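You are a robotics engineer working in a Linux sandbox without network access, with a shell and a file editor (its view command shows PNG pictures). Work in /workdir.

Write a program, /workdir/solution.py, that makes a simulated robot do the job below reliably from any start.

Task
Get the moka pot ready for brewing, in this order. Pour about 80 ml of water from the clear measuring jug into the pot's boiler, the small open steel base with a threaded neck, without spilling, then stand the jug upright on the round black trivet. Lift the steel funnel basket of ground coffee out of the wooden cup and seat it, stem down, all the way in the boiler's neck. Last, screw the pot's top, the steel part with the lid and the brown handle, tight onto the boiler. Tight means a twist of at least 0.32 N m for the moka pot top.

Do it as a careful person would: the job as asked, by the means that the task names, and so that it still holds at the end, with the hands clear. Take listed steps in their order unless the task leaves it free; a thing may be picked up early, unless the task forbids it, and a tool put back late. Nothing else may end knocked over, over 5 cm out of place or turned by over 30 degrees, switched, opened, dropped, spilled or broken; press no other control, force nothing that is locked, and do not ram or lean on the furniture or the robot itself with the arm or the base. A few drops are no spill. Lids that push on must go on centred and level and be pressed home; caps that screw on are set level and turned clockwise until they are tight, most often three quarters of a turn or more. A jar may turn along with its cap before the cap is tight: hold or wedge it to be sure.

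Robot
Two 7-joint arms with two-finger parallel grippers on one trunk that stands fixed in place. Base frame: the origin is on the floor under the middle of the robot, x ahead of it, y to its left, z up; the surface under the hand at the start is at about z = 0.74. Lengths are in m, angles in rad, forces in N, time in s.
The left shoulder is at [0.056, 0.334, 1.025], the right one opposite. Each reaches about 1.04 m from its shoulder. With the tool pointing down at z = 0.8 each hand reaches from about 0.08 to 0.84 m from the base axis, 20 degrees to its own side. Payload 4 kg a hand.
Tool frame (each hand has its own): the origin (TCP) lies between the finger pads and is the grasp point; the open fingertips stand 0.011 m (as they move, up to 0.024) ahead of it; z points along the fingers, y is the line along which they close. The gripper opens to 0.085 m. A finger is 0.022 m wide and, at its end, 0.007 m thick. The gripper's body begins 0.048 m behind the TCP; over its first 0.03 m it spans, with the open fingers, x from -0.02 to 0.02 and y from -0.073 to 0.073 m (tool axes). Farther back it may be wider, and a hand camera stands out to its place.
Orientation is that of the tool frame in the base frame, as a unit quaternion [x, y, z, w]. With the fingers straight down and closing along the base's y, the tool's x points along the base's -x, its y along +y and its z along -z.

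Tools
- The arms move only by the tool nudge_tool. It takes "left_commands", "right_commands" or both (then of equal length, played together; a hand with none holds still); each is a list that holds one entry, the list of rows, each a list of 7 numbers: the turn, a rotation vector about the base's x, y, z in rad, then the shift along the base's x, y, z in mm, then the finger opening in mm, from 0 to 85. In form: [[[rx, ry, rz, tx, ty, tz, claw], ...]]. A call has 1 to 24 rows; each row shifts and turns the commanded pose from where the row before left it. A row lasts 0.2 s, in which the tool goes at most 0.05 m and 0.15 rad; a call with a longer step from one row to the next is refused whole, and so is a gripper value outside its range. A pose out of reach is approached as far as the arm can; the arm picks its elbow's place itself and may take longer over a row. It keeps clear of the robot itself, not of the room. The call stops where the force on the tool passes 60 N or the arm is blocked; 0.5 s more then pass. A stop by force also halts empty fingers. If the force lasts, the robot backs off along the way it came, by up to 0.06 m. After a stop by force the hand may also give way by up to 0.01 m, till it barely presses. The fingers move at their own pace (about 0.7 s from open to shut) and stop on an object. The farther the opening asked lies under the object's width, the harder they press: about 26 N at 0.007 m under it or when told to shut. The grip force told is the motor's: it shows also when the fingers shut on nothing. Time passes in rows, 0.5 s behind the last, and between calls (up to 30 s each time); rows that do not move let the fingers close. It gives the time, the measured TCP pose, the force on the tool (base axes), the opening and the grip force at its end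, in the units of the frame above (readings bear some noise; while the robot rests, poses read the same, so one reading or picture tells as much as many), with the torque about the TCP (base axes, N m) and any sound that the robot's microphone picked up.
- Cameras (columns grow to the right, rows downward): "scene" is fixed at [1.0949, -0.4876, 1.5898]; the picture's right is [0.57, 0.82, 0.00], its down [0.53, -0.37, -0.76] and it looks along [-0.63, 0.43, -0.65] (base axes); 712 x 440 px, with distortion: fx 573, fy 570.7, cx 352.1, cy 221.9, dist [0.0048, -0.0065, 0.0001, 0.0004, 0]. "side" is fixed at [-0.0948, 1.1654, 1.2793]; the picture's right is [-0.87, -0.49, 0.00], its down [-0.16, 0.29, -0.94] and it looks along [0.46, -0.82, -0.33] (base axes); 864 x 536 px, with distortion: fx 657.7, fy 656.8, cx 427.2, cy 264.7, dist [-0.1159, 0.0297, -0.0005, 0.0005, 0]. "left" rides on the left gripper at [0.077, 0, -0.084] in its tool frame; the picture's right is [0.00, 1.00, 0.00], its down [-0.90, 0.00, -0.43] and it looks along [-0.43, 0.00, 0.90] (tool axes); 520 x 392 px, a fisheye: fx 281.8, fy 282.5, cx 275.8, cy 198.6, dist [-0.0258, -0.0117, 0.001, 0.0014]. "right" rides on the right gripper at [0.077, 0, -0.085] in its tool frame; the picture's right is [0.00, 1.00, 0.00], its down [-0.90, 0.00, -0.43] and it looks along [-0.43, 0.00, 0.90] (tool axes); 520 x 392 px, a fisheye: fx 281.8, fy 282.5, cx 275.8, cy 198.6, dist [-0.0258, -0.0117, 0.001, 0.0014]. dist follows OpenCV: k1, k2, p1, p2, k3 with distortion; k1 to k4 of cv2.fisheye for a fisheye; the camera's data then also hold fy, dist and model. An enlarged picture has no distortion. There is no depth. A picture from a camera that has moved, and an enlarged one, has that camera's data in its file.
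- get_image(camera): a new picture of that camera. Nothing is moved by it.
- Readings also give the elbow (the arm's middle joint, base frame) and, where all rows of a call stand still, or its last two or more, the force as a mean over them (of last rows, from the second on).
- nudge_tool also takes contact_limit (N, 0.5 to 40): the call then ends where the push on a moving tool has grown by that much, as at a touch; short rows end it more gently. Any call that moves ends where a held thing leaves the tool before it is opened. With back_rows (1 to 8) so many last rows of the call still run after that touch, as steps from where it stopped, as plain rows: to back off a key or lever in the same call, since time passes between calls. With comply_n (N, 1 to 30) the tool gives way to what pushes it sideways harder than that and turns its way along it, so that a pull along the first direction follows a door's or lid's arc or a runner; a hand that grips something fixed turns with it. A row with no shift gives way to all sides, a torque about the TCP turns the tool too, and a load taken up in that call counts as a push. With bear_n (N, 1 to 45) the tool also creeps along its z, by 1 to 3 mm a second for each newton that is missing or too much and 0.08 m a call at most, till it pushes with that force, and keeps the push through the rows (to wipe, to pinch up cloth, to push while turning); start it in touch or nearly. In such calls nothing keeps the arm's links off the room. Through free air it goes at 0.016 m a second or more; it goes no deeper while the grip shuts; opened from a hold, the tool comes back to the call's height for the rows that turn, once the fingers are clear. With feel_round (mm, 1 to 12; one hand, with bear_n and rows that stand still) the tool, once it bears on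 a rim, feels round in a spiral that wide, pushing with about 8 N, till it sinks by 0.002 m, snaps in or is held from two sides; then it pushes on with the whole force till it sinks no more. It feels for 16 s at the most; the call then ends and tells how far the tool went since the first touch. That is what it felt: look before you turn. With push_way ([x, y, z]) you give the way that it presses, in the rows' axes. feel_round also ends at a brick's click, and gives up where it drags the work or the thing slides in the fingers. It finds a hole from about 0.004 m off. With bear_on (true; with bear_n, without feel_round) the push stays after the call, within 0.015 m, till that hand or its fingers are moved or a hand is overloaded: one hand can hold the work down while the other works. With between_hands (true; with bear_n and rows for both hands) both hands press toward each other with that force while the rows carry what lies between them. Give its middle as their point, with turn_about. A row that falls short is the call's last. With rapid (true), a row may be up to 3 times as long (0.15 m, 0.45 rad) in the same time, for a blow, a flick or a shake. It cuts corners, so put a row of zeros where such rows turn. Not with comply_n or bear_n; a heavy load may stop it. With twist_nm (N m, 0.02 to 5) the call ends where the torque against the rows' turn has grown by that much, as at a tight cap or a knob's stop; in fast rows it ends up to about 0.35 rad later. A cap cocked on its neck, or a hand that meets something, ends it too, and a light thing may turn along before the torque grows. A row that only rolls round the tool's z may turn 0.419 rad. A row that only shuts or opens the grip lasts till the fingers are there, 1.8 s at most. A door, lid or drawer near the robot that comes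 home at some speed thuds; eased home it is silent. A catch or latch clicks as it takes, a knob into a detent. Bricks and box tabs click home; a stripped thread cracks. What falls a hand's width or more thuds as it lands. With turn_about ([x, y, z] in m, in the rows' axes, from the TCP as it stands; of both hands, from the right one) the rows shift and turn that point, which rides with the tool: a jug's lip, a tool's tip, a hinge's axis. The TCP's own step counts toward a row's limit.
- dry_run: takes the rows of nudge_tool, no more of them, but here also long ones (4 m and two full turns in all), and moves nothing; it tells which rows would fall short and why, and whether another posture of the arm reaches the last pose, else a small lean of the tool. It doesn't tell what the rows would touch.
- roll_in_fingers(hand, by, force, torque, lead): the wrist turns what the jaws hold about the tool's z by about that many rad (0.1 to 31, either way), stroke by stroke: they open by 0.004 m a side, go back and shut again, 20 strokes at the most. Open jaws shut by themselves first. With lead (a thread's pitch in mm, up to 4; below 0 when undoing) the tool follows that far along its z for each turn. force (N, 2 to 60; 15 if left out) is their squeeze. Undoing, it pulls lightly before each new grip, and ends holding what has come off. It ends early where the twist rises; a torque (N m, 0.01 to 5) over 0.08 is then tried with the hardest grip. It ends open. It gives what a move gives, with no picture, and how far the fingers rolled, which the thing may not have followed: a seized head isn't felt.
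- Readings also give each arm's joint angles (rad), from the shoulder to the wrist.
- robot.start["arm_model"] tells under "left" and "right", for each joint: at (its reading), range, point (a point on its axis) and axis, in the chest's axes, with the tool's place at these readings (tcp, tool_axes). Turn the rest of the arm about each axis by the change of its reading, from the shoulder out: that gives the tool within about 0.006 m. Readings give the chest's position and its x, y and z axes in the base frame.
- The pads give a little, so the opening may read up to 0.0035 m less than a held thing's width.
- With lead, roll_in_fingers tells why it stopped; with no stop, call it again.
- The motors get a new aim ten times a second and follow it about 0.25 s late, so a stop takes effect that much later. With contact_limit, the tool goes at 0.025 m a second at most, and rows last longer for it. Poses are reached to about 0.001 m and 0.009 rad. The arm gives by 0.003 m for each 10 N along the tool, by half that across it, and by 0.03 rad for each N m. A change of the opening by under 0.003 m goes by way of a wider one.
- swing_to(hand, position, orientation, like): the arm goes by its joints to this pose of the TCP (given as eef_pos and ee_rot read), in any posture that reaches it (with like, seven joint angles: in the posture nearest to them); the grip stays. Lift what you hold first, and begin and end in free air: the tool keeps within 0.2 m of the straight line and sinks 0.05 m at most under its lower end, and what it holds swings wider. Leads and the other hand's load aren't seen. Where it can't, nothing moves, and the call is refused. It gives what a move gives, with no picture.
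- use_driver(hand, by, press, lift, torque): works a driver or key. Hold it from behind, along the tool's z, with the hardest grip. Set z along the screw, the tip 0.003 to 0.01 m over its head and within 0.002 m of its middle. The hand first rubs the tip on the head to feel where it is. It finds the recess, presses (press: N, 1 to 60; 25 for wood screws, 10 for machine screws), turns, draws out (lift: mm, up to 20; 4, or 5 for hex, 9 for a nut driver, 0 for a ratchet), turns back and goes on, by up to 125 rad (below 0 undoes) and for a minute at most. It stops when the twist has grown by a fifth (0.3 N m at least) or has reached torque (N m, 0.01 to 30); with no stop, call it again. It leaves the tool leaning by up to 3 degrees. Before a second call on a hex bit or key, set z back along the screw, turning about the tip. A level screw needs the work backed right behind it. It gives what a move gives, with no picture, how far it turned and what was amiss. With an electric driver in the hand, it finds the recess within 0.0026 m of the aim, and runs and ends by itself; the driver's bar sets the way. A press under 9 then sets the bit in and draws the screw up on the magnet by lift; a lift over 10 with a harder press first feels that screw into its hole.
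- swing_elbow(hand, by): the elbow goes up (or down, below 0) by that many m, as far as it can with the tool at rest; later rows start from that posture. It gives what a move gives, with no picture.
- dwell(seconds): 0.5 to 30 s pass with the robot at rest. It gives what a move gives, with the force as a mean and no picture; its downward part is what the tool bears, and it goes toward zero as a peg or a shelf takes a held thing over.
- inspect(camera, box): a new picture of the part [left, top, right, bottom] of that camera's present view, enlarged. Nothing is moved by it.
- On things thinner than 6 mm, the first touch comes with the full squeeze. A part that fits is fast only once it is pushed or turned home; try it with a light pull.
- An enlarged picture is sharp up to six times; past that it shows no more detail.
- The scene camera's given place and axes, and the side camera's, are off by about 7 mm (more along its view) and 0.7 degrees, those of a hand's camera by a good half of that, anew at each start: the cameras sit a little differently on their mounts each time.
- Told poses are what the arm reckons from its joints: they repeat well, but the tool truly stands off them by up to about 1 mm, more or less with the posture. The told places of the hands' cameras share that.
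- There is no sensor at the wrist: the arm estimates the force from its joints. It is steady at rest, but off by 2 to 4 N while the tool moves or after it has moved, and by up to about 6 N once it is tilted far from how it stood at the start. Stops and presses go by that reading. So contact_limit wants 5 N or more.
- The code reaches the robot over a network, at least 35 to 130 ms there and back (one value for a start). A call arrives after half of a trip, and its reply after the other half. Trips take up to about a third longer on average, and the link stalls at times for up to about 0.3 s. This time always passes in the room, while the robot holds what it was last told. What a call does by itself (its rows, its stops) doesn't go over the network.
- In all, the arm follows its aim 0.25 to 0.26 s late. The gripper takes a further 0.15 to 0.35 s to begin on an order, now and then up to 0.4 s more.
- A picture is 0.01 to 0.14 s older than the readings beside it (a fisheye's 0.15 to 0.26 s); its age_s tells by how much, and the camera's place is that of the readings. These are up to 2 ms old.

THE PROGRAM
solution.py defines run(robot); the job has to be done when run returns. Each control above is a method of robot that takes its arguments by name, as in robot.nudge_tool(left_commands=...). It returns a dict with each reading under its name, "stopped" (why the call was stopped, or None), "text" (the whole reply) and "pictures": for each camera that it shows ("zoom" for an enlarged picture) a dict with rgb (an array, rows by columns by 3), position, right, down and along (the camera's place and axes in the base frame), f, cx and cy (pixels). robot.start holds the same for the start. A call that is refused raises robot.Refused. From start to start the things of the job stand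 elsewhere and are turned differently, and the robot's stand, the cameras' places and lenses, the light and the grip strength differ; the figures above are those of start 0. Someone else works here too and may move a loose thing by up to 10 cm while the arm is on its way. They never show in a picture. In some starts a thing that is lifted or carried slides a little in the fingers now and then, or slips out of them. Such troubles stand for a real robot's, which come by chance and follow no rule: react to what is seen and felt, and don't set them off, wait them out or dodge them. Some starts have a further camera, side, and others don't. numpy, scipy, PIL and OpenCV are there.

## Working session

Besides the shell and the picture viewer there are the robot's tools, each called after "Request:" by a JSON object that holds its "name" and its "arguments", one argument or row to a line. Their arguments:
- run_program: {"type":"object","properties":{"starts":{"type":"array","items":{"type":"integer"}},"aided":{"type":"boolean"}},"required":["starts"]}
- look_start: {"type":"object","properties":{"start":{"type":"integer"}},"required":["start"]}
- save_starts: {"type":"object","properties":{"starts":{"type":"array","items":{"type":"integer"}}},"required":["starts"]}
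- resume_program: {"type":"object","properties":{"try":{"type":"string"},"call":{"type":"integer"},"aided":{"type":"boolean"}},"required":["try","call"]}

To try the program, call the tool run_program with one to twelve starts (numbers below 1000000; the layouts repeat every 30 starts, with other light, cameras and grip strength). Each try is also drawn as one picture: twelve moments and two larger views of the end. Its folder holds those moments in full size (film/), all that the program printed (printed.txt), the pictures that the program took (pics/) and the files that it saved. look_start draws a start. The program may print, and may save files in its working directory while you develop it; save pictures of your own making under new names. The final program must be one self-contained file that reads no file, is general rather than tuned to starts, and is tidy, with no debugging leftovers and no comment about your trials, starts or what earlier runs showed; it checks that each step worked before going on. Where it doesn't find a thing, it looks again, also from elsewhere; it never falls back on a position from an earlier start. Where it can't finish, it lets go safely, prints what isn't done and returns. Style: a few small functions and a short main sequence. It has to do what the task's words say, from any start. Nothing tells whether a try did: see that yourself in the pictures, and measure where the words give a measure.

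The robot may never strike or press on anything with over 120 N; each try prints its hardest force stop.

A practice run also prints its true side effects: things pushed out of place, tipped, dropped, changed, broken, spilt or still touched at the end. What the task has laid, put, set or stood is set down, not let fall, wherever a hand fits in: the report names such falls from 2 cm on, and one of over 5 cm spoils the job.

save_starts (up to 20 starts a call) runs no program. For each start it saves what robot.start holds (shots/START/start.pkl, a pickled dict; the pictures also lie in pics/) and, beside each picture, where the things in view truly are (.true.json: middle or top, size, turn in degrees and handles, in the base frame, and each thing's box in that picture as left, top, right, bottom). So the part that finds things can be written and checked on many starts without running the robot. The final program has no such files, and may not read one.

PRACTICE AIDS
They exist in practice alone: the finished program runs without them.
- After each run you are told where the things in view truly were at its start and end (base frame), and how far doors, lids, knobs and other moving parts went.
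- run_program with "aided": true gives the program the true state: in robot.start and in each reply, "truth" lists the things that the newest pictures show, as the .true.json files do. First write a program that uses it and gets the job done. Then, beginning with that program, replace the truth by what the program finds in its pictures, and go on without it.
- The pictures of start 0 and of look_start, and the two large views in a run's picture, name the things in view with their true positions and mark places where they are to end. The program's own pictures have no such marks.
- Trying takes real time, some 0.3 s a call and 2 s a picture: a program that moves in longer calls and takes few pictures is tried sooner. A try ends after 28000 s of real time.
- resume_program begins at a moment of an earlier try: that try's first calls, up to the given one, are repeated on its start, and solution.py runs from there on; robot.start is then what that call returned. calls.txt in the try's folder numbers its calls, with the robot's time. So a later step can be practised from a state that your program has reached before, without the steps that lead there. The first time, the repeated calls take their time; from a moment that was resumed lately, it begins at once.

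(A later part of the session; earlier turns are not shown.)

```bash
cd /workdir && cat src/d_find.py && sed -n 120,222p src/b_vision.py
```

```text
# ---------------------------------------------------------------- finding things

def settle_jug(view, pose):
    pose, _ = fit([view], partial(match_rim, spout=0), pose, [0.008, 0.008, 0.006, 0, 0, 0])
    pose, _ = fit([view], match_rim, pose, [0.002, 0.002, 0.002, 0, 0, math.pi], lever=0.07)
    return fit([view], match_rim, pose, [0.002, 0.002, 0.002, 0, 0, 0.05], 0.001, 0.07)


def settle_top(view, pose):
    return fit([view], match_top_handle, pose, [0, 0, 0, 0, 0, math.pi])[0], rate(
        [view], match_top, pose, np.zeros((1, 6)), 0.001)[0]


def settle_funnel(view, pose, sunk=0.0):
    rough, _ = fit([view], match_funnel, pose, [0.006, 0.006, sunk, 0.3, 0.3, 0], 0.003, 0.02, drag=(0, 0.3))
    return fit([view], match_funnel, rough, [0.002, 0.002, sunk / 3, 0.1, 0.1, 0], 0.001, 0.02)


# match, height of the thing's origin, radius of a picture of it, least score in a wide and in a near view, finer fit
Kind = namedtuple("Kind", "match height size hint enough settle", defaults=[None])
KINDS = {
    "jug": Kind(match_jug, TABLE, 0.1, 0.22, 0.36, settle_jug),
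    "boiler": Kind(match_boiler, TABLE + BOILER_HEIGHT, 0.05, 0.3, 0.45),
    "trivet": Kind(match_trivet, TABLE + TRIVET_HEIGHT, 0.1, 0.42, 0.5),
    "funnel": Kind(match_funnel, TABLE + 0.088, 0.055, 0.3, 0.6, settle_funnel),
    "top": Kind(match_top, TABLE + LID_HEIGHT, 0.085, 0.39, 0.55, settle_top),
    "jar": Kind(match_jar, TABLE + 0.131, 0.07, 0.6, 0.55),
}
PILLARS = {                                  # x, y, top, radius in each thing's frame
    "jug": [[0, 0, JUG_HEIGHT, 0.061], [0.05, 0, JUG_HEIGHT, 0.023], [-0.085, 0, 0.14, 0.017]],
    "boiler": [[0, 0, 0, 0.04]], "funnel": [[0, 0, 0.008, 0.048]], "jar": [[0, 0, 0, 0.05]],
    "top": [[0, 0, 0.032, 0.045], [0.06, 0, 0, 0.02]], "trivet": [[0, 0, 0, TRIVET_RADIUS]],
}
STATIONS = [                                 # hand, camera's x and y, the fingers' lean
    ("right", 0.33, -0.28, 22), ("left", 0.33, 0.26, 22), ("left", 0.62, 0.16, 32), ("right", 0.52, -0.2, 25),
    ("right", 0.3, -0.48, 15), ("left", 0.32, 0.46, 15), ("left", 0.4, 0.06, 15), ("right", 0.68, -0.05, 32)]


class Bench:
    """The two arms, and where the things were last seen."""

    def __init__(self, robot):
        self.robot, self.left, self.right = robot, Arm(robot, "left"), Arm(robot, "right")
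        self.places, self.kinds, self.lost = {}, dict(KINDS), {"jug", "boiler", "trivet", "funnel", "top"}
        self.vain_searches = 0
        self.doubted = np.zeros(3)                       # the place that a last look did not bear out
        self.poured_to = deg(56)                         # the jug's tilt up to which nothing more runs out
        self.screwer, self.turned = None, 0.0            # the hand that screws the top on, and how far it has
        self.twists = []                                 # the twist that it has felt on the way

    def pillars(self, *but):
        return [[*self.places[name] @ part[:3], part[3]] for name, parts in PILLARS.items()
                if name in self.places and name not in but for part in parts]

    def confirm(self, arm, name, place):
        """Fit the thing in an enlarged picture of the place; says whether it is there."""
        kind = self.kinds[name]
        view = arm.look(place + UP * JUG_HEIGHT * (name == "jug"), kind.size)
        pose, score = fit([view], kind.match, Pose(place), [0.02, 0.02, 0, 0, 0, 0])
        if kind.settle:
            pose, score = kind.settle(view, pose)
        if score < kind.enough or abs(pose.p[2] - place[2]) > 0.015:
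            return False
        self.places[name] = pose
        self.lost.discard(name)
        return True

    def scan(self, arm, view, name, middle, reach):
        """Try the likeliest spots of a wide view, within the reach (x, y) of the middle."""
        kind = self.kinds[name]
        offsets = lattice(np.r_[np.array(reach) / 0.004, np.zeros(4)].round(), [0.004] * 6)
        base = Pose(at_height(middle, kind.height))
        scores = rate([view], kind.match, base, offsets, 0.003)
        for _ in range(3):
            best = offsets[scores.argmax()]
            if scores.max() > kind.hint and self.confirm(arm, name, base @ best[:3]):
                return True
            scores[norm(offsets - best, axis=1) < 0.04] = -1
        return False

    def survey(self):
        """Look over the table with the free hands, from one station after another, till nothing is missing."""
        for side, x, y, lean in STATIONS:
            arm = getattr(self, side)
            if self.lost and not arm.holding:
                arm.fly(Pose.putting(EYE, [x, y, 1.3], pointing(0, deg(lean))), floor=1.15)
                view = arm.look()
                for name in sorted(self.lost):
                    self.scan(arm, view, name, [x + 0.13, y], [0.24, 0.4])
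        for arm in (self.left, self.right):
            if not arm.holding:
                arm.rest()
        self.vain_searches = self.vain_searches + 1 if self.lost else 0
        if self.lost:
            raise Setback("could not find the " + " or the ".join(sorted(self.lost)))

    def refind(self, arm, name):
        """Find a thing where it was or near there; returns how far it has moved."""
        before = self.places[name].p
        last = at_height(before, self.kinds[name].height)
        if not (self.confirm(arm, name, last) or self.scan(arm, arm.look(), name, last, [0.14, 0.14])):
            self.lost.add(name)
            raise Setback(f"lost sight of the {name}")
        return norm(self.places[name].p - before)

    def bring(self, arm, goal, short=0.0):
        """Take an empty hand to the goal high up, a loaded one to it or short of it by a low way that is clear."""
        if not arm.holding:
            return arm.fly(goal)
        pillars, low = [*self.pillars(arm.holding), *TRUNK], min(arm.pose.p[2], goal.p[2])

        def cost(choice):
            way = arm.route(goal, *choice)
            loads, places = [pose @ arm.held for pose in way], [pose.p for pose in (arm.pose, *way, goal)]
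            length, overhang = norm(np.diff(places, axis=0), axis=1).sum(), NEAR_EDGE - min(load.p[0] for load in loads)
            return (arm.burden(way) + 12 * choice[0] + 3 * length + 30 * max(0, overhang)
                    + crowding(way, BALLS["hand"], pillars, sum) + crowding(loads, BALLS[arm.holding], pillars, sum))
        choice = min(((low + lift, bow) for lift in (0, 0.025, 0.05, 0.08, 0.12, 0.17, 0.23)
                      for bow in (0, -0.12, 0.12, -0.25, 0.25, -0.45, 0.45)), key=cost)
        if not short:
            return arm.fly(goal, *choice, step=0.024, turn=0.08)
        stops = [pose for pose in arm.route(goal, *choice) if norm((pose.p - goal.p)[:2]) > short]
        if stops:
            self.bring(arm, stops[-1])

    def close_in(self, arm, name, plan):
        """Go to the lookout that the plan gives for the thing's place, till the thing is seen to have stayed."""
        for _ in range(4):
            self.bring(arm, plan(self.places[name]))
            if self.refind(arm, name) < 0.02:
                return self.places[name]
        raise Setback(f"the {name} keeps moving")

    def make_sure(self, arm, name):
        """A last look, past whatever is in the way by now, that the thing is still where it was."""
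        kind, place = self.kinds[name], self.places[name]
        seen, score = fit([arm.look(place.p, kind.size)], kind.match, place, [0.012, 0.012, 0, 0, 0, 0])
        if (score < 0.25 or norm(seen.p - place.p) > 0.008) and norm(self.doubted - place.p) > 0.005:
            self.doubted = place.p
            raise Setback(f"the {name} seems to have been moved")

    def note(self, name, pose, looks_like=None):
        """Keep where a thing has been put, and what it looks like there."""
        self.places[name] = pose
        self.kinds[name] = (looks_like or self.kinds[name])._replace(height=pose.p[2])

    def true_up_camera(self, arm):
        """Find how the hand's camera really sits by looking at the boiler from all round."""
        views, necks = [], []
        for twist, distance, aside in ((-100, 0.27, 20), (-60, 0.42, 0), (0, 0.27, -20), (60, 0.42, -20),
                                       (100, 0.27, 20), (40, 0.3, 0)):
            neck = self.places["boiler"].p
            sight = spin([deg(aside), 0, 0]) @ spin([0, deg(8), 0]) @ GAZE
            facing = pointing(bearing(neck - arm.shoulder) + deg(twist), deg(20))
            leans = [deg(lean) * heading(deg(way)) for lean in (0, 12, 24) for way in range(0, 360, 45)]
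            arm.fly(min((viewpoint(neck, distance, spin(lean) @ facing, sight) for lean in leans),
                        key=lambda pose: arm.burden([pose], self.pillars())), floor=0.98)
            view = arm.look(neck, 0.05)
            pose, score = fit([view], match_neck, Pose(neck), [0.016, 0.016, 0.004, 0, 0, 0])
            if score > 0.4:
                views, necks = views + [view], necks + [pose.p]
            elif self.refind(arm, "boiler") > 0.02:
                raise Setback("the boiler has moved")
        mount, miss = true_mount(views, necks) if len(views) > 4 else (None, math.inf)
        if miss > 0.002:
            raise Setback(f"the {arm.side} camera's views of the boiler do not agree")
        arm.mount = mount
        self.refind(arm, "boiler")
        arm.rest()
    return sure(see(ring(NECK_RADIUS + grain))[0] - see(ring(NECK_RADIUS - grain))[0], 0.9)


def match_near_neck(see, grain):
    """From close above: the half of the rim that faces x, whose dark top ends at the bright thread."""
    inner, outer = (see(ring(0.0275 + side * grain, 0, 48)[13:36])[0] for side in (-1, 1))
    return sure(outer - inner, 0.9)


def match_boiler(see, grain):
    inside, shoulder = see(ring(0.014, 0, 12)), see(ring(0.032, -0.016, 12))
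    table = see(ring(0.06, -BOILER_HEIGHT, 12))
    return (3 * match_neck(see, grain) + sure(table[1] - inside[1], 0.06)
            + sure(shoulder[0] - inside[0], 0.5) + sure(table[0] - inside[0] + 0.2, 0.3)) / 6


def match_trivet(see, grain):
    """A colourless slatted disc on the wood; origin in the middle of its top."""
    edge, table = (see(ring(TRIVET_RADIUS + side * (grain + 0.001), -0.003)) for side in (-1, 1))
    slats = see(ring(0.045))
    return np.minimum(sure(table[1] - edge[1] + 0.1 * (table[0] - edge[0]), 0.08),
                      0.6 + 0.4 * sure(0.1 - slats[1], 0.04))


def match_lid(see, grain):
    """A round steel lid; origin in the middle of its edge."""
    inner, outer = see(ring(LID_RADIUS - grain)), see(ring(LID_RADIUS + grain))
    return sure(np.abs(inner[0] - outer[0]) + 3 * (outer[1] - inner[1]), 0.6)


def match_top(see, grain):
    knob, steel = see(ring(0.0065, 0.024, 16)), see(ring(0.029, 0.003, 16))
    return (2 * match_lid(see, grain) + sure(knob[1] - steel[1], 0.08) + sure(0.07 - steel[1], 0.04)) / 4


def match_held_top(see, grain):
    """The lid and its dark knob as the camera of the hand that holds it sees them, x toward that camera."""
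    inner, outer = (see(ring(0.0092 + side * grain, 0, 16) @ tipped(0, deg(56)).T + 0.0225 * UP) for side in (-1, 1))
    return (2 * match_lid(see, grain) + sure(outer[0] - inner[0], 0.4)) / 3


def match_top_handle(see, grain):
    """The top's steel arm and brown handle along its x, the spout opposite."""
    def stands_out(points, aside):
        points = np.array(points)
        return see(points), (see(points + [0, aside, 0]) + see(points - [0, aside, 0])) / 2
    arm, beside_arm = stands_out([[x, 0, -0.001] for x in (0.044, 0.047, 0.05, 0.053)], 0.009)
    grip, beside_grip = stands_out([[x, 0, -0.004] for x in (0.06, 0.063, 0.066, 0.069)], 0.013)
    spout, beside_spout = stands_out([[x, 0, -0.003] for x in (-0.043, -0.045)], 0.02)
    return (sure(beside_arm[1] - arm[1], 0.1) + sure(0.07 - arm[1], 0.04) + sure(grip[1] - 0.07, 0.04)
            + sure(grip[1] - beside_grip[1], 0.1) + sure(beside_spout[0] - spout[0], 0.5)) / 5


def match_jar(see, grain):
    """A jar's plain bright lid; origin in the middle of its top."""
    inner, outer, middle = see(ring(0.042 - grain)), see(ring(0.046 + grain)), see(ring(0.02))
    return np.minimum(sure(inner[0] - outer[0], 0.3), sure(0.05 - middle[1], 0.03))


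def match_funnel(see, grain):
    """A steel flange round mostly brown grounds; origin in the middle of the flange."""
    low, high = FLANGE_RADII
    inset = min(grain, (high - low) / 2)
    within, inner, outer, beyond = (see(ring(r, 0, 40)) for r in (low - grain, low + inset, high - inset, high + grain))
    grounds = see(ring(0.014, 0, 40))
    edges = (2 * sure(inner[0] - within[0], 0.7) + sure(np.abs(outer[0] - beyond[0]), 0.5)) / 3
    return np.minimum(edges, 0.5 + sure(grounds[1] - inner[1] - 0.08, 0.05))


def match_lying_funnel(see, grain):
    """The cup's rim round its shaded inside, and the raised half of the flange; origin in the cup's mouth."""
    within, flange = (np.tensordot([1, -3], see(LYING @ -ring(FLANGE_RADII[0] + more, 0, 60)[17:44]), 1)
                      for more in (-grain, min(grain, 0.0015)))
    shade, rim = (see(ring(CUP_RADIUS + side * grain))[0] for side in (-1, 1))
    return (sure(flange - within, 0.7) + sure(rim - shade, 0.4)) / 2


def jug_rim(grow, spout=0.0125):
    return ring(lambda a: 0.0592 + grow + spout * np.exp(-np.abs(a / 0.27) ** 1.5), JUG_HEIGHT - 0.001, 64)


def match_rim(see, grain, spout=0.0125):
    """The jug's rim, a dark and colourless line; origin under the jug's axis, x toward the spout."""
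    wide = 0.0012 + 1.5 * grain
    line, inner, outer = (np.tensordot([1, 3], see(jug_rim(grow, spout)), 1) for grow in (0, -wide, wide))
    return sure(np.minimum(inner, outer) - line, 0.3)


def match_jug(see, grain):
    water, table = see(ring(0.044, 0.033, 16)), see(ring(0.064, 0.033, 16))
    return (2 * match_rim(see, grain, 0) + sure(table[1] - water[1], 0.08)) / 3


def water_level(view, neck):
    """The water's height over the table, from its far edge against the boiler's dark wall; 0 where none shows."""
    eye, heights = view.pose.p, np.arange(0.004, 0.046, 0.00025)
    arc = ring(WATER_RADIUS, 0, 160)[50:111] @ tipped(bearing(neck - eye)).T
    edges = at_height(neck, TABLE) + arc + heights[:, None, None] * UP
    in_mouth = eye + (edges - eye) * (neck[2] - eye[2]) / (edges[..., 2:] - eye[2])
    hidden = norm(in_mouth - neck, axis=-1) > NECK_RADIUS - 0.0015
    profile = np.ma.median(np.ma.array(view.reader(neck, 0.0006)(edges)[0], mask=hidden), axis=1).filled(np.nan)
    steps = np.nan_to_num(np.correlate(profile, np.repeat([0.1, 0, -0.1], [10, 1, 10]), "valid"))
    return heights[steps.argmax() + 10] if steps.max() > 0.3 and steps.argmax() > 2 else 0.0
```

```bash
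cd /workdir && cat src/f_pot.py
```

```text
# ---------------------------------------------------------------- the funnel

TIP_EDGE = np.array([-0.011, 0, 0.0204])        # the lower edge of slanting fingertips, tool frame
ON_PADS = TIP_EDGE + [0.0076, 0, -0.0076]       # where they pinch the flange: as far in as the cup's rim allows
ON_TIPS = np.array([-0.005, 0, 0.018])          # where they pinch only its lip
FUNNEL_CLEAR = TABLE + 0.146                    # the flange's height at which the stem passes over the cup's rim
BASKET_EDGE = np.array([0.025, 0, -0.023])      # the front of the basket's lower edge, from the flange's middle
SEATED = 0.002 * UP                             # the flange over the neck's edge


def slant_burden(bench, pose, lift):
    """The cost of a slanting tool pose at the cup, which wants the wrist well bent, and of a lift from there."""
    arm = bench.right
    return arm.burden([pose, pose + UP * lift], bench.pillars("funnel")) + 6 * max(0, 0.55 + arm.posture(pose)[5])


def funnel_grasp(bench, funnel):
    """A pinch across the flange, so slanting that the camera can tell how the funnel tilts in it."""
    def cost(grasp):
        over, askew, along = funnel.R[:, 2] @ grasp.R
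        off_slant = abs(math.atan2(over, -along) - deg(69))
        return slant_burden(bench, grasp, 0.07) + 12 * abs(askew) + 8 * max(0, off_slant - deg(5))
    return min((Pose.putting(ON_PADS, funnel.p, pointing(way, deg(lean)))
                for way in np.radians(np.arange(-32, 150, 4)) for lean in (50, 60, 70, 78)), key=cost)


def lip_grasp(bench, cup):
    """A slanting pinch on the raised lip of the funnel that lies in the cup."""
    plans = []
    for angles in product(range(-45, 46, 15), (-90, 90), (40, 50, 60), range(-30, 31, 15)):
        off_top, side, slant, cant = np.radians(angles)
        R = tipped(off_top + side) @ spin([cant, 0, 0]) @ pointing(0, slant)
        grasp = cup @ LYING @ Pose.putting(ON_TIPS, -FLANGE_RADII[1] * heading(off_top), R)
        plans.append((slant_burden(bench, grasp, 0.03) + 0.3 * crowding([grasp], BALLS["hand"][2:], [[*cup.p, 0.04]])
                      + off_top ** 2 + 4 * cant ** 2 + 4 * (slant - 0.8) ** 2, grasp))
    return min(plans, key=lambda plan: plan[0])[1]


def stand_funnel_up(bench):
    """If the funnel has fallen over in its cup, lift it by its lip and lean it on the cup's rim again."""
    arm, mouth = bench.right, Pose(at_height(bench.places["funnel"].p, TABLE + CUP_HEIGHT))
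    cup, score = fit([arm.look(mouth.p, 0.07)], match_lying_funnel, mouth, [0.026, 0.026, 0, 0, 0, math.pi], lever=0.02)
    if score < 0.5:
        return
    bench.lost.discard("funnel")
    grasp, lying = lip_grasp(bench, cup), cup @ LYING
    arm.opening = 18.0
    arm.fly(grasp + 0.025 * lying.R[:, 2], floor=0.9, step=0.02)
    arm.go(grasp, step=0.004, contact_limit=12)
    arm.grip(0)
    if 0.002 < arm.width < 0.009:
        arm.held, turns = arm.pose.inverse() @ lying, [Pose(R=tipped(deg(angle))) for angle in range(0, 360, 15)]
        stand = min((arm.placing(cup @ way @ STANDING @ turn) for way in turns for turn in turns),
                    key=lambda pose: slant_burden(bench, pose, 0.025) + 10 * apart(pose, arm.pose))
        arm.move(arm.pose + UP * 0.028, stand + UP * 0.025, step=0.006, turn=0.07)
        arm.move(stand, step=0.003, contact_limit=10)
        bench.places["funnel"] = arm.load()
    arm.let_go(14, arm.pose + UP * 0.05)


def see_funnel(arm, expected):
    seen, score = settle_funnel(arm.look(expected.p, 0.045), expected, 0.006)
    if score < 0.45:
        raise Setback("cannot make out the funnel")
    return seen


def see_held_funnel(arm):
    arm.check_grip()
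    arm.held = arm.pose.inverse() @ see_funnel(arm, arm.load())


def lift_funnel(arm):
    """Raise the funnel straight up till its stem is clear."""
    arm.go(arm.pose + UP * max(0, FUNNEL_CLEAR - arm.load().p[2]), step=0.012)
    see_held_funnel(arm)


def levelled(arm, place, azimuth, tilt=0.0, own_point=(0, 0, 0)):
    """The tool pose, fingers toward the azimuth, that has the held funnel upright or tipped forward at the place."""
    facing = Pose(R=tipped(-bearing(arm.held.R[0] + arm.held.R[2])))
    return arm.placing(Pose.putting(own_point, place, tipped(azimuth, tilt)) @ facing)


def take_funnel(bench):
    arm = bench.right
    arm.opening = 64.0

    def lookout(funnel):
        grasp = funnel_grasp(bench, funnel)
        return grasp + (0.07 * UP - 0.04 * grasp.R[:, 2])
    try:
        funnel = bench.close_in(arm, "funnel", lookout)
    except Setback:
        stand_funnel_up(bench)
        raise
    bench.scan(arm, arm.look(), "jar", funnel.p, [0.14, 0.14])
    if apart(lookout(funnel), arm.pose) > 0.05:
        funnel = bench.close_in(arm, "funnel", lookout)
    grasp = funnel_grasp(bench, funnel)
    arm.fly(grasp + UP * 0.025, floor=0.9, step=0.02)
    bench.make_sure(arm, "funnel")
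    arm.go(grasp, step=0.004, contact_limit=12)
    arm.shut_on("funnel", funnel)
    lift_funnel(arm)


def plan_funnel(bench, neck):
    """Which way the fingers are to point at the boiler, and from where the camera sees it past the funnel."""
    arm, pillars = bench.right, bench.pillars("boiler", "funnel")
    eye = arm.held.inverse() @ EYE
    short = 2 * FLANGE_RADII[1] + 0.075 * (norm(eye[:2]) + FLANGE_RADII[1]) / eye[2]

    def lookout(azimuth):
        return levelled(arm, neck.p + 0.075 * UP - short * heading(azimuth), azimuth)

    def cost(azimuth):
        hand = [lookout(azimuth), levelled(arm, neck.p, azimuth)]
        return arm.burden(hand, pillars) + crowding([hand[0] @ arm.held], BALLS["funnel"], pillars) + 0.1 * azimuth
    azimuth = min(np.radians(np.arange(30, 180, 10)), key=cost)
    return azimuth, lookout(azimuth)


def dip_funnel(arm, neck, azimuth):
    """Dip the basket's front edge into the neck and push it to the wall, which centres the boiler; then right it."""
    def dipped(ahead, depth, tilt):
        edge = neck + (BASKET_EDGE[0] + ahead / 1000) * heading(azimuth) - depth / 1000 * UP
        return levelled(arm, edge, azimuth, deg(tilt), BASKET_EDGE)
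    arm.move(dipped(-3, -4, 12), step=0.005, turn=0.06)
    arm.move(dipped(-3, 3, 12), dipped(1.5, 4, 12), step=0.0015)
    see_held_funnel(arm)
    arm.move(dipped(1.5, 4, 9), dipped(2.5, 4.5, 3), dipped(2.3, 6, 0), step=0.002, turn=0.03)
    spare = (arm.pose @ TIP_EDGE)[2] - neck[2] - 0.0025
    arm.move(arm.pose + UP * -spare, step=0.002, contact_limit=10)
    see_held_funnel(arm)


def lower_funnel(bench, azimuth):
    """Lower the funnel into the neck till the fingertips are at it, beginning anew if it catches on the rim."""
    arm = bench.right
    for _ in range(4):
        neck = bench.places["boiler"].p
        arm.go(levelled(arm, neck + UP * 0.042, azimuth), step=0.005, contact_limit=10)
        see_held_funnel(arm)
        seen, score = fit([arm.look(neck, 0.045)], match_near_neck, Pose(neck, tipped(azimuth + math.pi)),
                          [0.004, 0.004, 0, 0, 0, 0], 0.001)
        neck = seen.p if score > 0.5 else neck
        dip_funnel(arm, neck, azimuth)
        bench.places["boiler"] = Pose(neck + 0.002 * heading(azimuth))
        if arm.load().tilt() < deg(4) and arm.load().p[2] < neck[2] + 0.02:
            return
        arm.move(arm.pose + UP * 0.015, step=0.004)
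    raise Setback("the funnel does not go into the boiler's neck")


def insert_funnel(bench):
    """Line the funnel up over the boiler's neck, lower it and let it settle."""
    arm = bench.right
    if not arm.holding:
        take_funnel(bench)
    boiler = bench.close_in(arm, "boiler", lambda neck: plan_funnel(bench, neck)[1])
    azimuth = plan_funnel(bench, boiler)[0]
    see_held_funnel(arm)
    arm.go(levelled(arm, boiler.p + UP * 0.075, azimuth), step=0.02)
    try:
        lower_funnel(bench, azimuth)
    except Setback:
        if arm.holding:             # if not, it has slipped out over the neck, and is looked for there
            raise
    del bench.places["funnel"]
    arm.let_go(66, arm.pose + UP * 0.03)


def seat_funnel(bench):
    """Put the funnel in, see that it is all the way in, and press its flange home with the fingertips if not."""
    if "funnel" in bench.places:
        insert_funnel(bench)
    arm, home = bench.right, bench.places["boiler"] + SEATED
    for _ in range(3):
        arm.go(Pose.putting(TIP_EDGE, home.p + UP * 0.035, arm.pose.R), step=0.01)
        funnel = see_funnel(arm, home + UP * 0.004)
        place = at_height(funnel.p, home.p[2])
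        if funnel.p[2] < place[2] + 0.004 and funnel.tilt() < deg(5):
            return bench.note("boiler", Pose(place), KINDS["funnel"]._replace(enough=0.5, settle=None))
        if funnel.p[2] > place[2] + 0.011 and funnel.tilt() > deg(12):
            bench.note("funnel", funnel)
            break
        arm.grip(50)
        arm.move(Pose.putting(TIP_EDGE, place - UP * 0.005, arm.pose.R), step=0.003, contact_limit=10)
    raise Setback("the funnel does not go all the way in")


# ---------------------------------------------------------------- the top

PINCH = Pose([0, 0, -0.016], pointing(0))       # the tool in the frame of the lid, and the lid in the tool's
FOOT = -LID_HEIGHT * UP
LID_SEEN = Pose([0, 0, 0.0008], tipped(0, deg(-1.2)))       # a held lid's dome hides a little of its far edge
SCREWED_HEIGHT = 0.0795                         # the lid over the funnel's flange
STROKE, LEAST_TURN = 2.6, 3.6                   # the last joint's way to either side; the thread binds after more
PRESS, LAST_PRESS, TIGHT = 45.0, 54.0, 0.34     # N, N, and N m more than the free-running thread takes
CLOCKWISE = np.array([0, 0, -0.1, 0, 0, 0])


def over_lid(arm, place, roll=0.0):
    """The tool upright at the pinch on a lid at the place, with the last joint at the roll."""
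    return Pose(place, tipped(arm.plane(Pose(place) @ PINCH) + roll)) @ PINCH


def pinch_top(bench, arm):
    """Pinch the top across its lid, clear of the handle and the spout, with room to turn it clockwise."""
    arm.opening = 85.0

    def grasp(top):
        grasps = [top @ Pose(R=tipped(deg(azimuth))) @ PINCH for azimuth in (0, -20, 20, 180, 160, 200)]
        return min(grasps, key=lambda pose: abs(arm.roll_at(pose) - 1.8) + 1.5 * abs(pose.R[:, 0] @ top.R[:, 1]))

    def lookout(top):
        R, across = grasp(top).R, heading(arm.plane(grasp(top)) - math.pi / 2)
        return min((Pose(top.p + UP * 0.12, spin(deg(lean) * across) @ R) for lean in (0, 15)), key=arm.strain)
    top = bench.close_in(arm, "top", lookout)
    arm.fly(grasp(top) + top.R[:, 2] * 0.05, floor=0.9, step=0.02)
    bench.make_sure(arm, "top")
    arm.go(grasp(top), step=0.004, contact_limit=12)
    arm.shut_on("top", top)


def see_held_top(arm):
    """Note how the top lies in the fingers."""
    arm.check_grip()
    top, lid = arm.load(), arm.pose @ (PINCH + 0.014 * UP)
    view = arm.look(lid @ (0.007 * UP), 0.06)
    rough, _ = fit([view], match_held_top, lid, [0.006, 0.002, 0.018, 0, 0.45, 0], 0.002, 0.04, drag=(0, 0.15))
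    seen, score = fit([view], match_lid, rough, [0.003, 0.001, 0.004, 0, 0.1, 0], 0.001, 0.04)
    if score < 0.33:
        raise Setback("cannot make out the top in the hand")
    seen = seen @ LID_SEEN @ Pose(R=tipped(bearing(lid.R.T @ top.R[:, 0])))
    if norm(seen @ FOOT - top @ FOOT) > 0.003:
        arm.held = arm.pose.inverse() @ seen
    if arm.held.p[2] > -0.005 or arm.held.tilt() < deg(168):
        raise Setback("the top has slid far in the fingers")


def take_top(bench, arm):
    pinch_top(bench, arm)
    arm.go(arm.placing(arm.load().upright(at_height(arm.load().p, TABLE + LID_HEIGHT + 0.022))), step=0.006, turn=0.06)
    see_held_top(arm)


def park_top(bench, arm, *other):
    """Stand the top on a free spot of the table near where it is, one that the other hand reaches too."""
    here = arm.load().upright(at_height(arm.load().p, TABLE + LID_HEIGHT))

    def cost(top):
        return (sum(hand.burden([over_lid(hand, top.p)], bench.pillars("top")) for hand in (arm, *other))
                + crowding([top], [[0, 0, -0.045, 0.08]], bench.pillars("top"))
                + 2 * norm(top.p - here.p) + 100 * max(0, NEAR_EDGE - top.p[0]))
    top = min((here + shift for shift in nearby(0.05, 0.1, 0.15, 0.2)), key=cost)
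    bench.bring(arm, arm.placing(top + UP * 0.022))
    arm.move(arm.placing(top + UP * -0.015), step=0.003, contact_limit=10)
    arm.move(arm.pose + UP * 0.002)
    bench.note("top", top)
    arm.let_go(85, arm.pose @ Pose(-0.08 * UP))


def top_lookout(bench, arm, neck):
    """From where, with the top low beside the boiler, the camera sees the funnel in it."""
    pillars, lid = bench.pillars("top"), at_height(neck.p, TABLE + LID_HEIGHT + 0.022)

    def cost(pose):
        return (arm.burden([pose], pillars) + crowding([pose @ arm.held], BALLS["top"], pillars)
                + 2 * norm(pose.p - arm.pose.p) + 0.1 * abs(arm.roll_at(pose) - arm.roll)
                + 30 * max(0, NEAR_EDGE - pose.p[0]))
    besides = [over_lid(arm, lid, roll) @ Pose([-0.055, aside, 0])
               for roll in np.linspace(-0.4, STROKE, 11) for aside in (-0.095, 0.095)]
    return min((arm.placing((pose @ arm.held).upright(at_height(pose.p, lid[2]))) for pose in besides), key=cost)


def set_top_on(bench, arm):
    """Lower the top over the boiler's neck and press it onto the thread; says whether it went on."""
    neck = bench.close_in(arm, "boiler", lambda neck: top_lookout(bench, arm, neck))

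    def over(lift):
        return arm.placing(arm.load().upright(neck.p + UP * (LID_HEIGHT + lift)))
    see_held_top(arm)
    arm.go(Pose(at_height(arm.pose.p, over(0.015).p[2]), over(0.015).R), over(0.015), step=0.018)
    see_held_top(arm)
    touched = arm.move(over(0.012), over(-0.022), step=0.003, contact_limit=10)
    for search in ({}, {"feel_round": 4}) if touched else ():
        arm.send([np.zeros(6)] * 3, bear_n=10, **search)
        see_held_top(arm)
        if abs(arm.load().p[2] - neck.p[2] - SCREWED_HEIGHT - 0.003) < 0.005:
            return True
    arm.move(over(0.02), step=0.01)
    return False


def leave_top_on(bench, arm):
    height = bench.places["boiler"].p[2] + SCREWED_HEIGHT
    bench.note("top", arm.load().upright(at_height(arm.load().p, height)))
    arm.let_go(85, arm.pose + UP * 0.06)


def put_top_on(bench):
    """Set the top on the boiler with the hand that can turn it there, the other one passing it if need be."""
    arm, other = bench.right, bench.left
    if arm.strain(over_lid(arm, bench.places["boiler"].p + UP * LID_HEIGHT)) > 0.88:
        arm, other = other, arm
    if not (arm.holding or other.holding) and arm.strain(over_lid(arm, bench.places["top"].p)) > 0.88:
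        take_top(bench, other)
    if other.holding:
        park_top(bench, other, arm)
    other.rest()
    if not arm.holding:
        take_top(bench, arm)
    if not set_top_on(bench, arm):
        park_top(bench, arm)
        raise Setback("the top does not go onto the boiler's neck")
    bench.screwer, bench.turned, bench.twists = arm, 0.0, []
    if arm.pose.tilt() < deg(178.5):
        leave_top_on(bench, arm)


def stroke(bench, arm):
    """Turn the top clockwise as far as the wrist goes, pressing the boiler onto the table; says whether it binds."""
    while arm.roll > 0.2 - STROKE:
        start = arm.pose
        arm.send([CLOCKWISE] * 4, bear_n=PRESS if bench.turned > 1.2 else 15)
        bench.turned += wrap(bearing(start.R[:, 0]) - bearing(arm.pose.R[:, 0]))
        bench.twists.append(arm.torque[2])
        arm.check_grip()
        if len(bench.twists) > 5 and np.mean(bench.twists[-3:]) - np.median(bench.twists[:-3][:12]) > TIGHT:
            return True
    return False


def screw_top(bench):
    if not bench.screwer:
        put_top_on(bench)
    arm = bench.screwer
    for _ in range(4):
        if not arm.holding:
            pinch_top(bench, arm)
        bound = stroke(bench, arm)
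        if bound and bench.turned < LEAST_TURN:
            arm.send([-CLOCKWISE] * int(10 * bench.turned), bear_n=10)
            arm.go(arm.pose + UP * 0.04, step=0.005)
            bench.screwer = None
            raise Setback("the top has gone on askew")
        if bound:
            arm.send([[0, 0, 0, 0, 0, -np.clip((LAST_PRESS - arm.force[2]) * 0.3, 0, 3.5)], *[CLOCKWISE] * 3])
        leave_top_on(bench, arm)
        if bound:
            return
    raise Setback("the top does not come tight")


# ---------------------------------------------------------------- the job

def put_down(bench, arm):
    """Leave what the hand holds where it is safe."""
    if arm.holding == "jug":
        park_jug(bench, arm)
    elif arm.holding == "funnel":
        home = arm.placing(bench.places["funnel"])
        bench.bring(arm, home + UP * 0.07)
        arm.move(home, step=0.003, contact_limit=10)
        arm.let_go(66, arm.pose + UP * 0.07)
    elif arm.holding == "top":
        (leave_top_on if bench.screwer else park_top)(bench, arm)


def recover(bench, arm):
    """After a setback: put down what the hand no longer holds well, and lift an empty hand off its work."""
    if arm.holding == "handle":
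        arm.holding = None
    if arm.holding:
        try:
            {"jug": Arm.check_grip, "funnel": lift_funnel, "top": see_held_top}[arm.holding](arm)
        except Setback:
            put_down(bench, arm)
    if not arm.holding:
        arm.let_go(85, Pose(at_height(arm.pose.p, max(arm.pose.p[2], 0.95)), arm.pose.R))


def attempt(bench, step, tries=12):
    """Do a step, looking for what is missing and beginning anew after a setback; says whether it is done."""
    for count in range(tries):
        try:
            for arm in (bench.left, bench.right) if count else ():
                recover(bench, arm)
            if bench.lost:
                bench.survey()
            step(bench)
            return True
        except (Setback, bench.robot.Refused) as setback:
            print("Setback:", setback)
        if bench.vain_searches > 2:
            break
    return False


def leave(bench, arm):
    """Let go safely and take the hand out of the way."""
    for _ in range(3):
        try:
            recover(bench, arm)
            put_down(bench, arm)
            return arm.rest()
        except (Setback, bench.robot.Refused) as setback:
            print("Setback:", setback)


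STEPS = [
    ("checking the left camera", lambda bench: bench.true_up_camera(bench.left)),
    ("checking the right camera", lambda bench: bench.true_up_camera(bench.right)),
    ("pouring the water", pour_water),
    ("standing the jug on the trivet", stand_jug),
    ("seating the funnel in the boiler", seat_funnel),
    ("screwing the top on", screw_top),
]


def run(robot):
    bench, steps = Bench(robot), list(STEPS)
    while steps and attempt(bench, steps[0][1]):
        steps.pop(0)
    for arm in (bench.left, bench.right):
        leave(bench, arm)
    print("Not done: " + ", ".join(name for name, _ in steps) if steps else "The moka pot is ready.")
```

```bash
cd /workdir && cat dev/p1.py && cat src/e_jug.py
```

```text
from h1 import *
import glob,re,pickle
from multiprocessing import Pool
def one(run):
    L=open(run+'/log.txt').read(); out=[]
    pour=re.search(r'\[(\d+)\] PRINT The boiler holds',L); seat=re.search(r'\[(\d+)\] seated',L)
    pour=int(pour[1]) if pour else (0 if run[5:8] in('068','065','070') else 10**6); seat=int(seat[1]) if seat else 10**6
    D={d['n']:d for d in load(run)}
    true=None
    rows=[(int(m[1]),m[2],m[3],np.array(m[4].split(),float)) for m in re.finditer(r'\[(\d+)\] confirm (.) boiler (True|False) .*\[([-\d. ]+)\]\n',L)]
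    T=[r[3] for r in rows if r[2]=='True']
    if not T: return out
    for n,side,ok,xy in rows:
        if n in D and n<seat:
            d=D[n]; out.append(dict(run=run[5:],n=n,side=side,ok=ok=='True',xy=xy,real=norm(xy-T[0])<0.02,wet=n>pour,d={k:d[k] for k in('picture','tool','mount','tag')}))
    return out
if __name__=='__main__':
    runs=sorted(glob.glob('runs/06[12358]_*')+glob.glob('runs/05[5-9]_*')+glob.glob('runs/070_*'))
    res=sum(Pool(4).map(one,runs),[]); pickle.dump(res,open('/tmp/boilers.pkl','wb')); print(len(res))
    ims=[]; rows=[]
    for r in res:
        if r['real'] and r['wet']:
            v=view_of(r['d']); p,s=fit([v],match_boiler,Pose([*r['xy'],0.8015]),[0.02,0.02,0,0,0,0]); rows.append((s,r,v,p))
    rows.sort(key=lambda x:x[0])
    for s,r,v,p in [x for x in rows if x[1]['run'][:3]!='068'][:8]+[x for x in rows if x[1]['run'][:3]=='068'][::5][:4]:
        read=v.reader(p.p,0.0006); see=lambda q: read(p@q)
        inside, shoulder = see(ring(0.014, 0, 12)), see(ring(0.032, -0.016, 12)); table = see(ring(0.06, -BOILER_HEIGHT, 12))
        print(r['run'],r['n'],round(s,2),[round(float(x[0]),2) for x in (match_neck(see,0.0006),sure(table[1] - inside[1], 0.06),sure(shoulder[0] - inside[0], 0.5),sure(table[0] - inside[0] + 0.2, 0.3))])
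        ims.append((draw(v,[(p@ring(NECK_RADIUS),(255,0,0)),(p@ring(0.032,-0.016,12),(0,255,0)),(p@ring(0.06,-BOILER_HEIGHT,12),(0,0,255))]),f"{r['run']} {s:.2f}"))
    montage(ims,6,260)


# ---------------------------------------------------------------- the jug

LIP, TOE = np.array([0.0725, 0, JUG_HEIGHT]), np.array([0.0525, 0, 0])
# The tool in the jug's frame: level, with a finger through the handle, so that the jug hangs on it if it slides;
# on the way there; and pinching the handle from above, to slide the jug round.
HOOKED = Pose([-0.096, -0.004, 0.106], pointing(deg(90), deg(90)))
UNHOOKED, OVER_JUG = HOOKED + [-0.002, -0.05, 0], Pose([-0.04, -0.12, 0.24], pointing(deg(90), deg(60)))
FROM_ABOVE = [Pose([-0.089, 0, 0.125], pointing(0, deg(-15))), Pose([-0.089, 0, 0.125], pointing(math.pi, deg(15)))]
CARRY_TILT = deg(25)    # tipped so, the jug pries at the fingers less, yet is far from running over
WANTED_ML, ML_PER_RADIAN, BOILER_FLOOR = 80.0, 1100.0, 0.0045


def rocking(jug):
    """The upright jug, tipped more and more over the front of its foot."""
    return [Pose.putting(TOE, jug @ TOE, jug.R @ tipped(0, tilt)) for tilt in np.linspace(0, CARRY_TILT, 6)]


def hovering(jug):
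    """The jug as it is carried, over where it stands."""
    return rocking(jug)[-1] + 0.07 * UP


def pick_burden(bench, jug):
    """The cost of taking the jug, or of leaving it, where it stands so."""
    hover, pillars = hovering(jug), bench.pillars("jug", "trivet")
    return (bench.right.burden([jug @ UNHOOKED, jug @ HOOKED, hover @ HOOKED], pillars)
            + crowding([jug, hover], BALLS["jug"], pillars))


def plan_turn(bench, jug):
    """The tool poses that slide the jug round by its handle till a finger can be put through that."""
    arm, pillars, facing, plans = bench.right, bench.pillars("jug"), bearing(jug.R[:, 0]), []
    goals = [(azimuth, shift) for azimuth in np.radians(np.arange(-60, 50, 10)) for shift in nearby(0.05)]
    costs = [pick_burden(bench, Pose(jug.p + shift, tipped(azimuth))) + 6 * norm(shift) for azimuth, shift in goals]
    for index in np.argsort(costs)[:12]:
        azimuth, shift = goals[index]
        short = wrap(azimuth - facing)
        for angle in (short, short - math.copysign(math.tau, short)):
            jugs = [Pose(jug.p + shift * min(1, 2 * u), tipped(facing + angle * u)) for u in np.linspace(0, 1, 17)]
            for hold in FROM_ABOVE:
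                hand = [pose @ hold for pose in jugs]
                jump = np.abs(np.diff([arm.roll_at(pose) for pose in hand])).max()
                plans.append((costs[index] + arm.burden(hand, pillars) + 0.1 * abs(angle) + 100 * (jump > 1)
                              + crowding(jugs[2:], BALLS["jug"], pillars), hand))
    return min(plans, key=lambda plan: plan[0])[1]


def turn_jug(bench):
    arm = bench.right
    arm.opening = 50.0

    def lookout(jug):
        twist = lean_and_twist(plan_turn(bench, jug)[0])[1]
        return min((viewpoint(jug @ (JUG_HEIGHT * UP), 0.27, pointing(twist, deg(lean))) for lean in (5, 15, 25)),
                   key=arm.strain)
    jug = bench.close_in(arm, "jug", lookout)
    hand = plan_turn(bench, jug)
    arm.fly(hand[0] + UP * 0.06, floor=0.97)
    arm.go(hand[0], step=0.005, contact_limit=12)
    arm.shut_on("handle", jug)
    arm.move(*hand, step=0.012, turn=0.1)
    bench.places["jug"] = arm.load().upright(at_height(arm.load().p, jug.p[2]))
    arm.let_go(50, arm.pose + UP * 0.07)


def unhook(arm):
    """Draw the finger out of the handle and rise; where it does not come out, keep hold of the jug."""
    back = arm.pose @ HOOKED.inverse() @ UNHOOKED
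    arm.grip(24)
    try:
        arm.go(back, step=0.015)
    except Setback:
        arm.shut_on("jug", arm.pose @ HOOKED.inverse(), HOOKED.p)
        raise
    arm.holding = None
    arm.move(back + UP * 0.08, step=0.015)


def take_jug(bench):
    arm = bench.right
    arm.wrist_flipped = True
    if pick_burden(bench, bench.places["jug"]) > 0.7:
        turn_jug(bench)
    arm.opening = 24.0
    arm.rest()
    jug = bench.close_in(arm, "jug", lambda jug: jug @ OVER_JUG)
    if pick_burden(bench, jug) > 2 or arm.joints[5] > 0:
        raise Setback("the jug's handle is out of reach")
    arm.go(jug @ (UNHOOKED + [0, -0.02, 0.06]), jug @ UNHOOKED, step=0.02)
    try:
        arm.go(jug @ (HOOKED + [-0.002, 0, 0]), step=0.005, contact_limit=12)
        arm.shut_on("jug", arm.pose @ HOOKED.inverse(), HOOKED.p)
    except Setback:
        unhook(arm)
        raise
    arm.go(*map(arm.placing, [*rocking(arm.load()), hovering(jug)]), step=0.01, turn=0.05)
    arm.check_grip()


def set_jug_down(bench, jug):
    """Rock the jug upright on the front of its foot, lower it till it stands, and draw the finger out of its handle."""
    arm = bench.right
    bench.bring(arm, arm.placing(hovering(jug)))
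    arm.check_grip()
    standing = arm.placing(jug)
    standing.p[2] = min(standing.p[2], (jug @ HOOKED).p[2]) - 0.012
    if not arm.move(*[arm.placing(pose + UP * 0.005) for pose in rocking(jug)[::-1]],
                    step=0.006, turn=0.045, contact_limit=20):
        arm.move(standing, step=0.002, contact_limit=10)
    if apart(arm.pose, standing) > 0.03 or arm.load().tilt() > deg(5):
        arm.move(arm.pose + UP * 0.03, arm.placing(hovering(jug)), step=0.01, turn=0.05)
        arm.give_up(jug @ HOOKED, "the jug does not come to stand")
    arm.move(arm.pose + UP * 0.002)
    bench.note("jug", jug)
    unhook(arm)


def park_jug(bench, arm):
    """Stand the jug on a free spot of the table near where it is."""
    here = arm.load().upright(at_height(arm.load().p, TABLE))

    def cost(jug):
        return (pick_burden(bench, jug) + crowding([jug], BALLS["jug"], bench.pillars("jug"))
                + 6 * norm(jug.p - here.p) + 100 * max(0, NEAR_EDGE - jug.p[0]))
    set_jug_down(bench, min((here @ Pose(shift, tipped(deg(turn))) for shift in nearby(0.06, 0.12, 0.18, 0.24)
                             for turn in (0, -20, -40)), key=cost))


def pouring(neck, azimuth, tilt):
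    """The jug clear of the table, its lip low over the boiler's mouth."""
    R = tipped(azimuth, tilt)
    height = max(neck[2] + 0.014, TABLE + 0.022 + (R @ (LIP - TOE))[2])
    return Pose.putting(LIP, at_height(neck - 0.007 * heading(azimuth), height), R)


def waiting(neck, azimuth):
    """The jug higher than the boiler and a little short of it, before the pour and after it."""
    return pouring(neck, azimuth, CARRY_TILT) + (0.048 * UP - 0.02 * heading(azimuth))


def plan_pour(bench):
    """Which way the spout is to face, and from where the left hand is to watch the boiler fill."""
    arm, neck, pillars = bench.right, bench.places["boiler"].p, bench.pillars("jug", "boiler", "trivet")

    def pour_cost(azimuth):
        jugs = [waiting(neck, azimuth), *(pouring(neck, azimuth, deg(tilt)) for tilt in (49, 70))]
        return (arm.burden([jug @ HOOKED for jug in jugs], pillars)
                + crowding(jugs, BALLS["jug"], [*pillars, *TRUNK]) + 0.5 * (azimuth - deg(50)) ** 2)
    azimuth = min(np.radians(np.arange(-30, 90, 5)), key=pour_cost)
    watches = [(turn, viewpoint(neck, distance, pointing(azimuth + math.pi + turn, deg(38) + DROOP)))
               for turn in np.radians(np.arange(-70, 81, 10)) for distance in (0.3, 0.38)]
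    return azimuth, min(watches, key=lambda watch: bench.left.burden([watch[1]], pillars) + 0.3 * watch[0] ** 2)[1]


def bring_jug(bench):
    """Carry the jug up to the boiler, the left hand watching; returns the way that the spout faces."""
    left, right = bench.left, bench.right
    for _ in range(4):
        bench.close_in(left, "boiler", lambda neck: plan_pour(bench)[1])
        azimuth = plan_pour(bench)[0]
        bench.bring(right, right.placing(waiting(bench.places["boiler"].p, azimuth)))
        right.check_grip()
        if bench.refind(left, "boiler") < 0.015:
            return azimuth
    raise Setback("the boiler keeps moving")


def watch_jug(arm, watcher):
    """Note how the jug lies in the arm's fingers, as the other hand's camera sees its rim."""
    arm.check_grip()
    jug = arm.load()
    seen, score = fit([watcher.look(jug @ (JUG_HEIGHT * UP), 0.09)], match_rim, jug, [0, 0.008, 0.008, 0.08, 0.08, 0],
                      lever=0.08, pivot=HOOKED.p, drag=(12, 0.3))
    if score < 0.15:
        raise Setback("cannot make out the jug in the hand")
    if norm(seen @ LIP - jug @ LIP) > 0.004:
        arm.held = arm.pose.inverse() @ seen


def millilitres(arm, neck):
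    """The water in the boiler, as the arm's camera sees it."""
    view = arm.look(neck, 0.045)
    seen, score = fit([view], match_neck, Pose(neck), [0.004, 0.004, 0, 0, 0, 0], 0.001)
    if score < 0.3 or norm(seen.p - neck) > 0.005:
        raise Setback("the boiler has moved")
    return max(0.0, water_level(view, seen.p) - BOILER_FLOOR) * math.pi * WATER_RADIUS ** 2 * 1e6


def trickle(bench, azimuth, water):
    """Tip the jug a little further whenever the flow ebbs, and back once the boiler nears the wanted level."""
    left, right, neck = bench.left, bench.right, bench.places["boiler"].p

    def tip(*tilts):
        return right.move(*[right.placing(pouring(neck, azimuth, tilt)) for tilt in tilts], step=0.012, turn=0.05)

    def tip_and_watch(tilt):
        """Returns the tilt that the jug has come to, after making up for a slide in the fingers."""
        if tilt > deg(72) or tip(tilt):
            raise Setback("the pour does not go as it should")
        watch_jug(right, left)
        tilt = min(tilt, right.load().tilt())
        if apart(right.load(), pouring(neck, azimuth, tilt)) > 0.003:
            tip(tilt)
        return tilt
    tilt, rise = deg(49), 0.0
    try:
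        tilt = tip_and_watch(tilt)
        while water + 0.5 * np.clip(rise, 0, 12) < WANTED_ML - 4:
            if rise < 3:
                further = np.clip(0.8 * (WANTED_ML - water) / ML_PER_RADIAN, deg(0.5), deg(1.5))
                tilt = tip_and_watch(max(tilt + further, min(tilt + deg(4), bench.poured_to)))
            else:
                right.call("dwell", seconds=0.5)
            before, water = water, millilitres(left, neck)
            rise = water - before
    finally:
        bench.poured_to = max(bench.poured_to, tilt - deg(2))
        tip(max(tilt - deg(6), deg(49)), deg(49))
        right.move(right.placing(waiting(neck, azimuth)), step=0.015, turn=0.07)


def pour_water(bench):
    if not bench.right.holding:
        take_jug(bench)
    azimuth, neck = bring_jug(bench), bench.places["boiler"].p
    water = millilitres(bench.left, neck)
    if water < WANTED_ML - 9:
        trickle(bench, azimuth, water)
        water = millilitres(bench.left, neck)
    if water < WANTED_ML - 9:
        raise Setback("the boiler holds too little water")
    print(f"The boiler holds about {water:.0f} ml of water{', too much' if water > WANTED_ML + 15 else ''}.")


def plan_stand(bench):
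    """How the jug is to stand on the trivet: within the arm's reach, and clear of the work at the boiler."""
    trivet, neck = bench.places["trivet"].p, bench.places["boiler"].p
    jugs = [Pose(trivet + shift * heading(bearing(trivet - neck)), tipped(azimuth))
            for azimuth in np.radians(np.arange(-80, 80, 5)) for shift in (0, 0.012)]
    return min(jugs, key=lambda jug: pick_burden(bench, jug) + 20 * norm(jug.p - trivet)
               + crowding([jug], BALLS["jug"], [[*neck[:2], 1.0, 0.08]]))


def stand_jug(bench):
    left, right = bench.left, bench.right
    left.rest()
    if not right.holding:
        take_jug(bench)
    if norm(right.load().p - bench.places["trivet"].p) < 0.14:
        bench.bring(right, right.placing(waiting(bench.places["boiler"].p, plan_pour(bench)[0])))
    bench.bring(right, right.placing(hovering(plan_stand(bench))), short=0.13)
    bench.refind(left, "trivet")
    jug = plan_stand(bench)
    set_jug_down(bench, jug)
    right.go(jug @ OVER_JUG)
    if bench.refind(right, "jug") > 0.025:
        raise Setback("the jug does not stand in the middle of the trivet")
```

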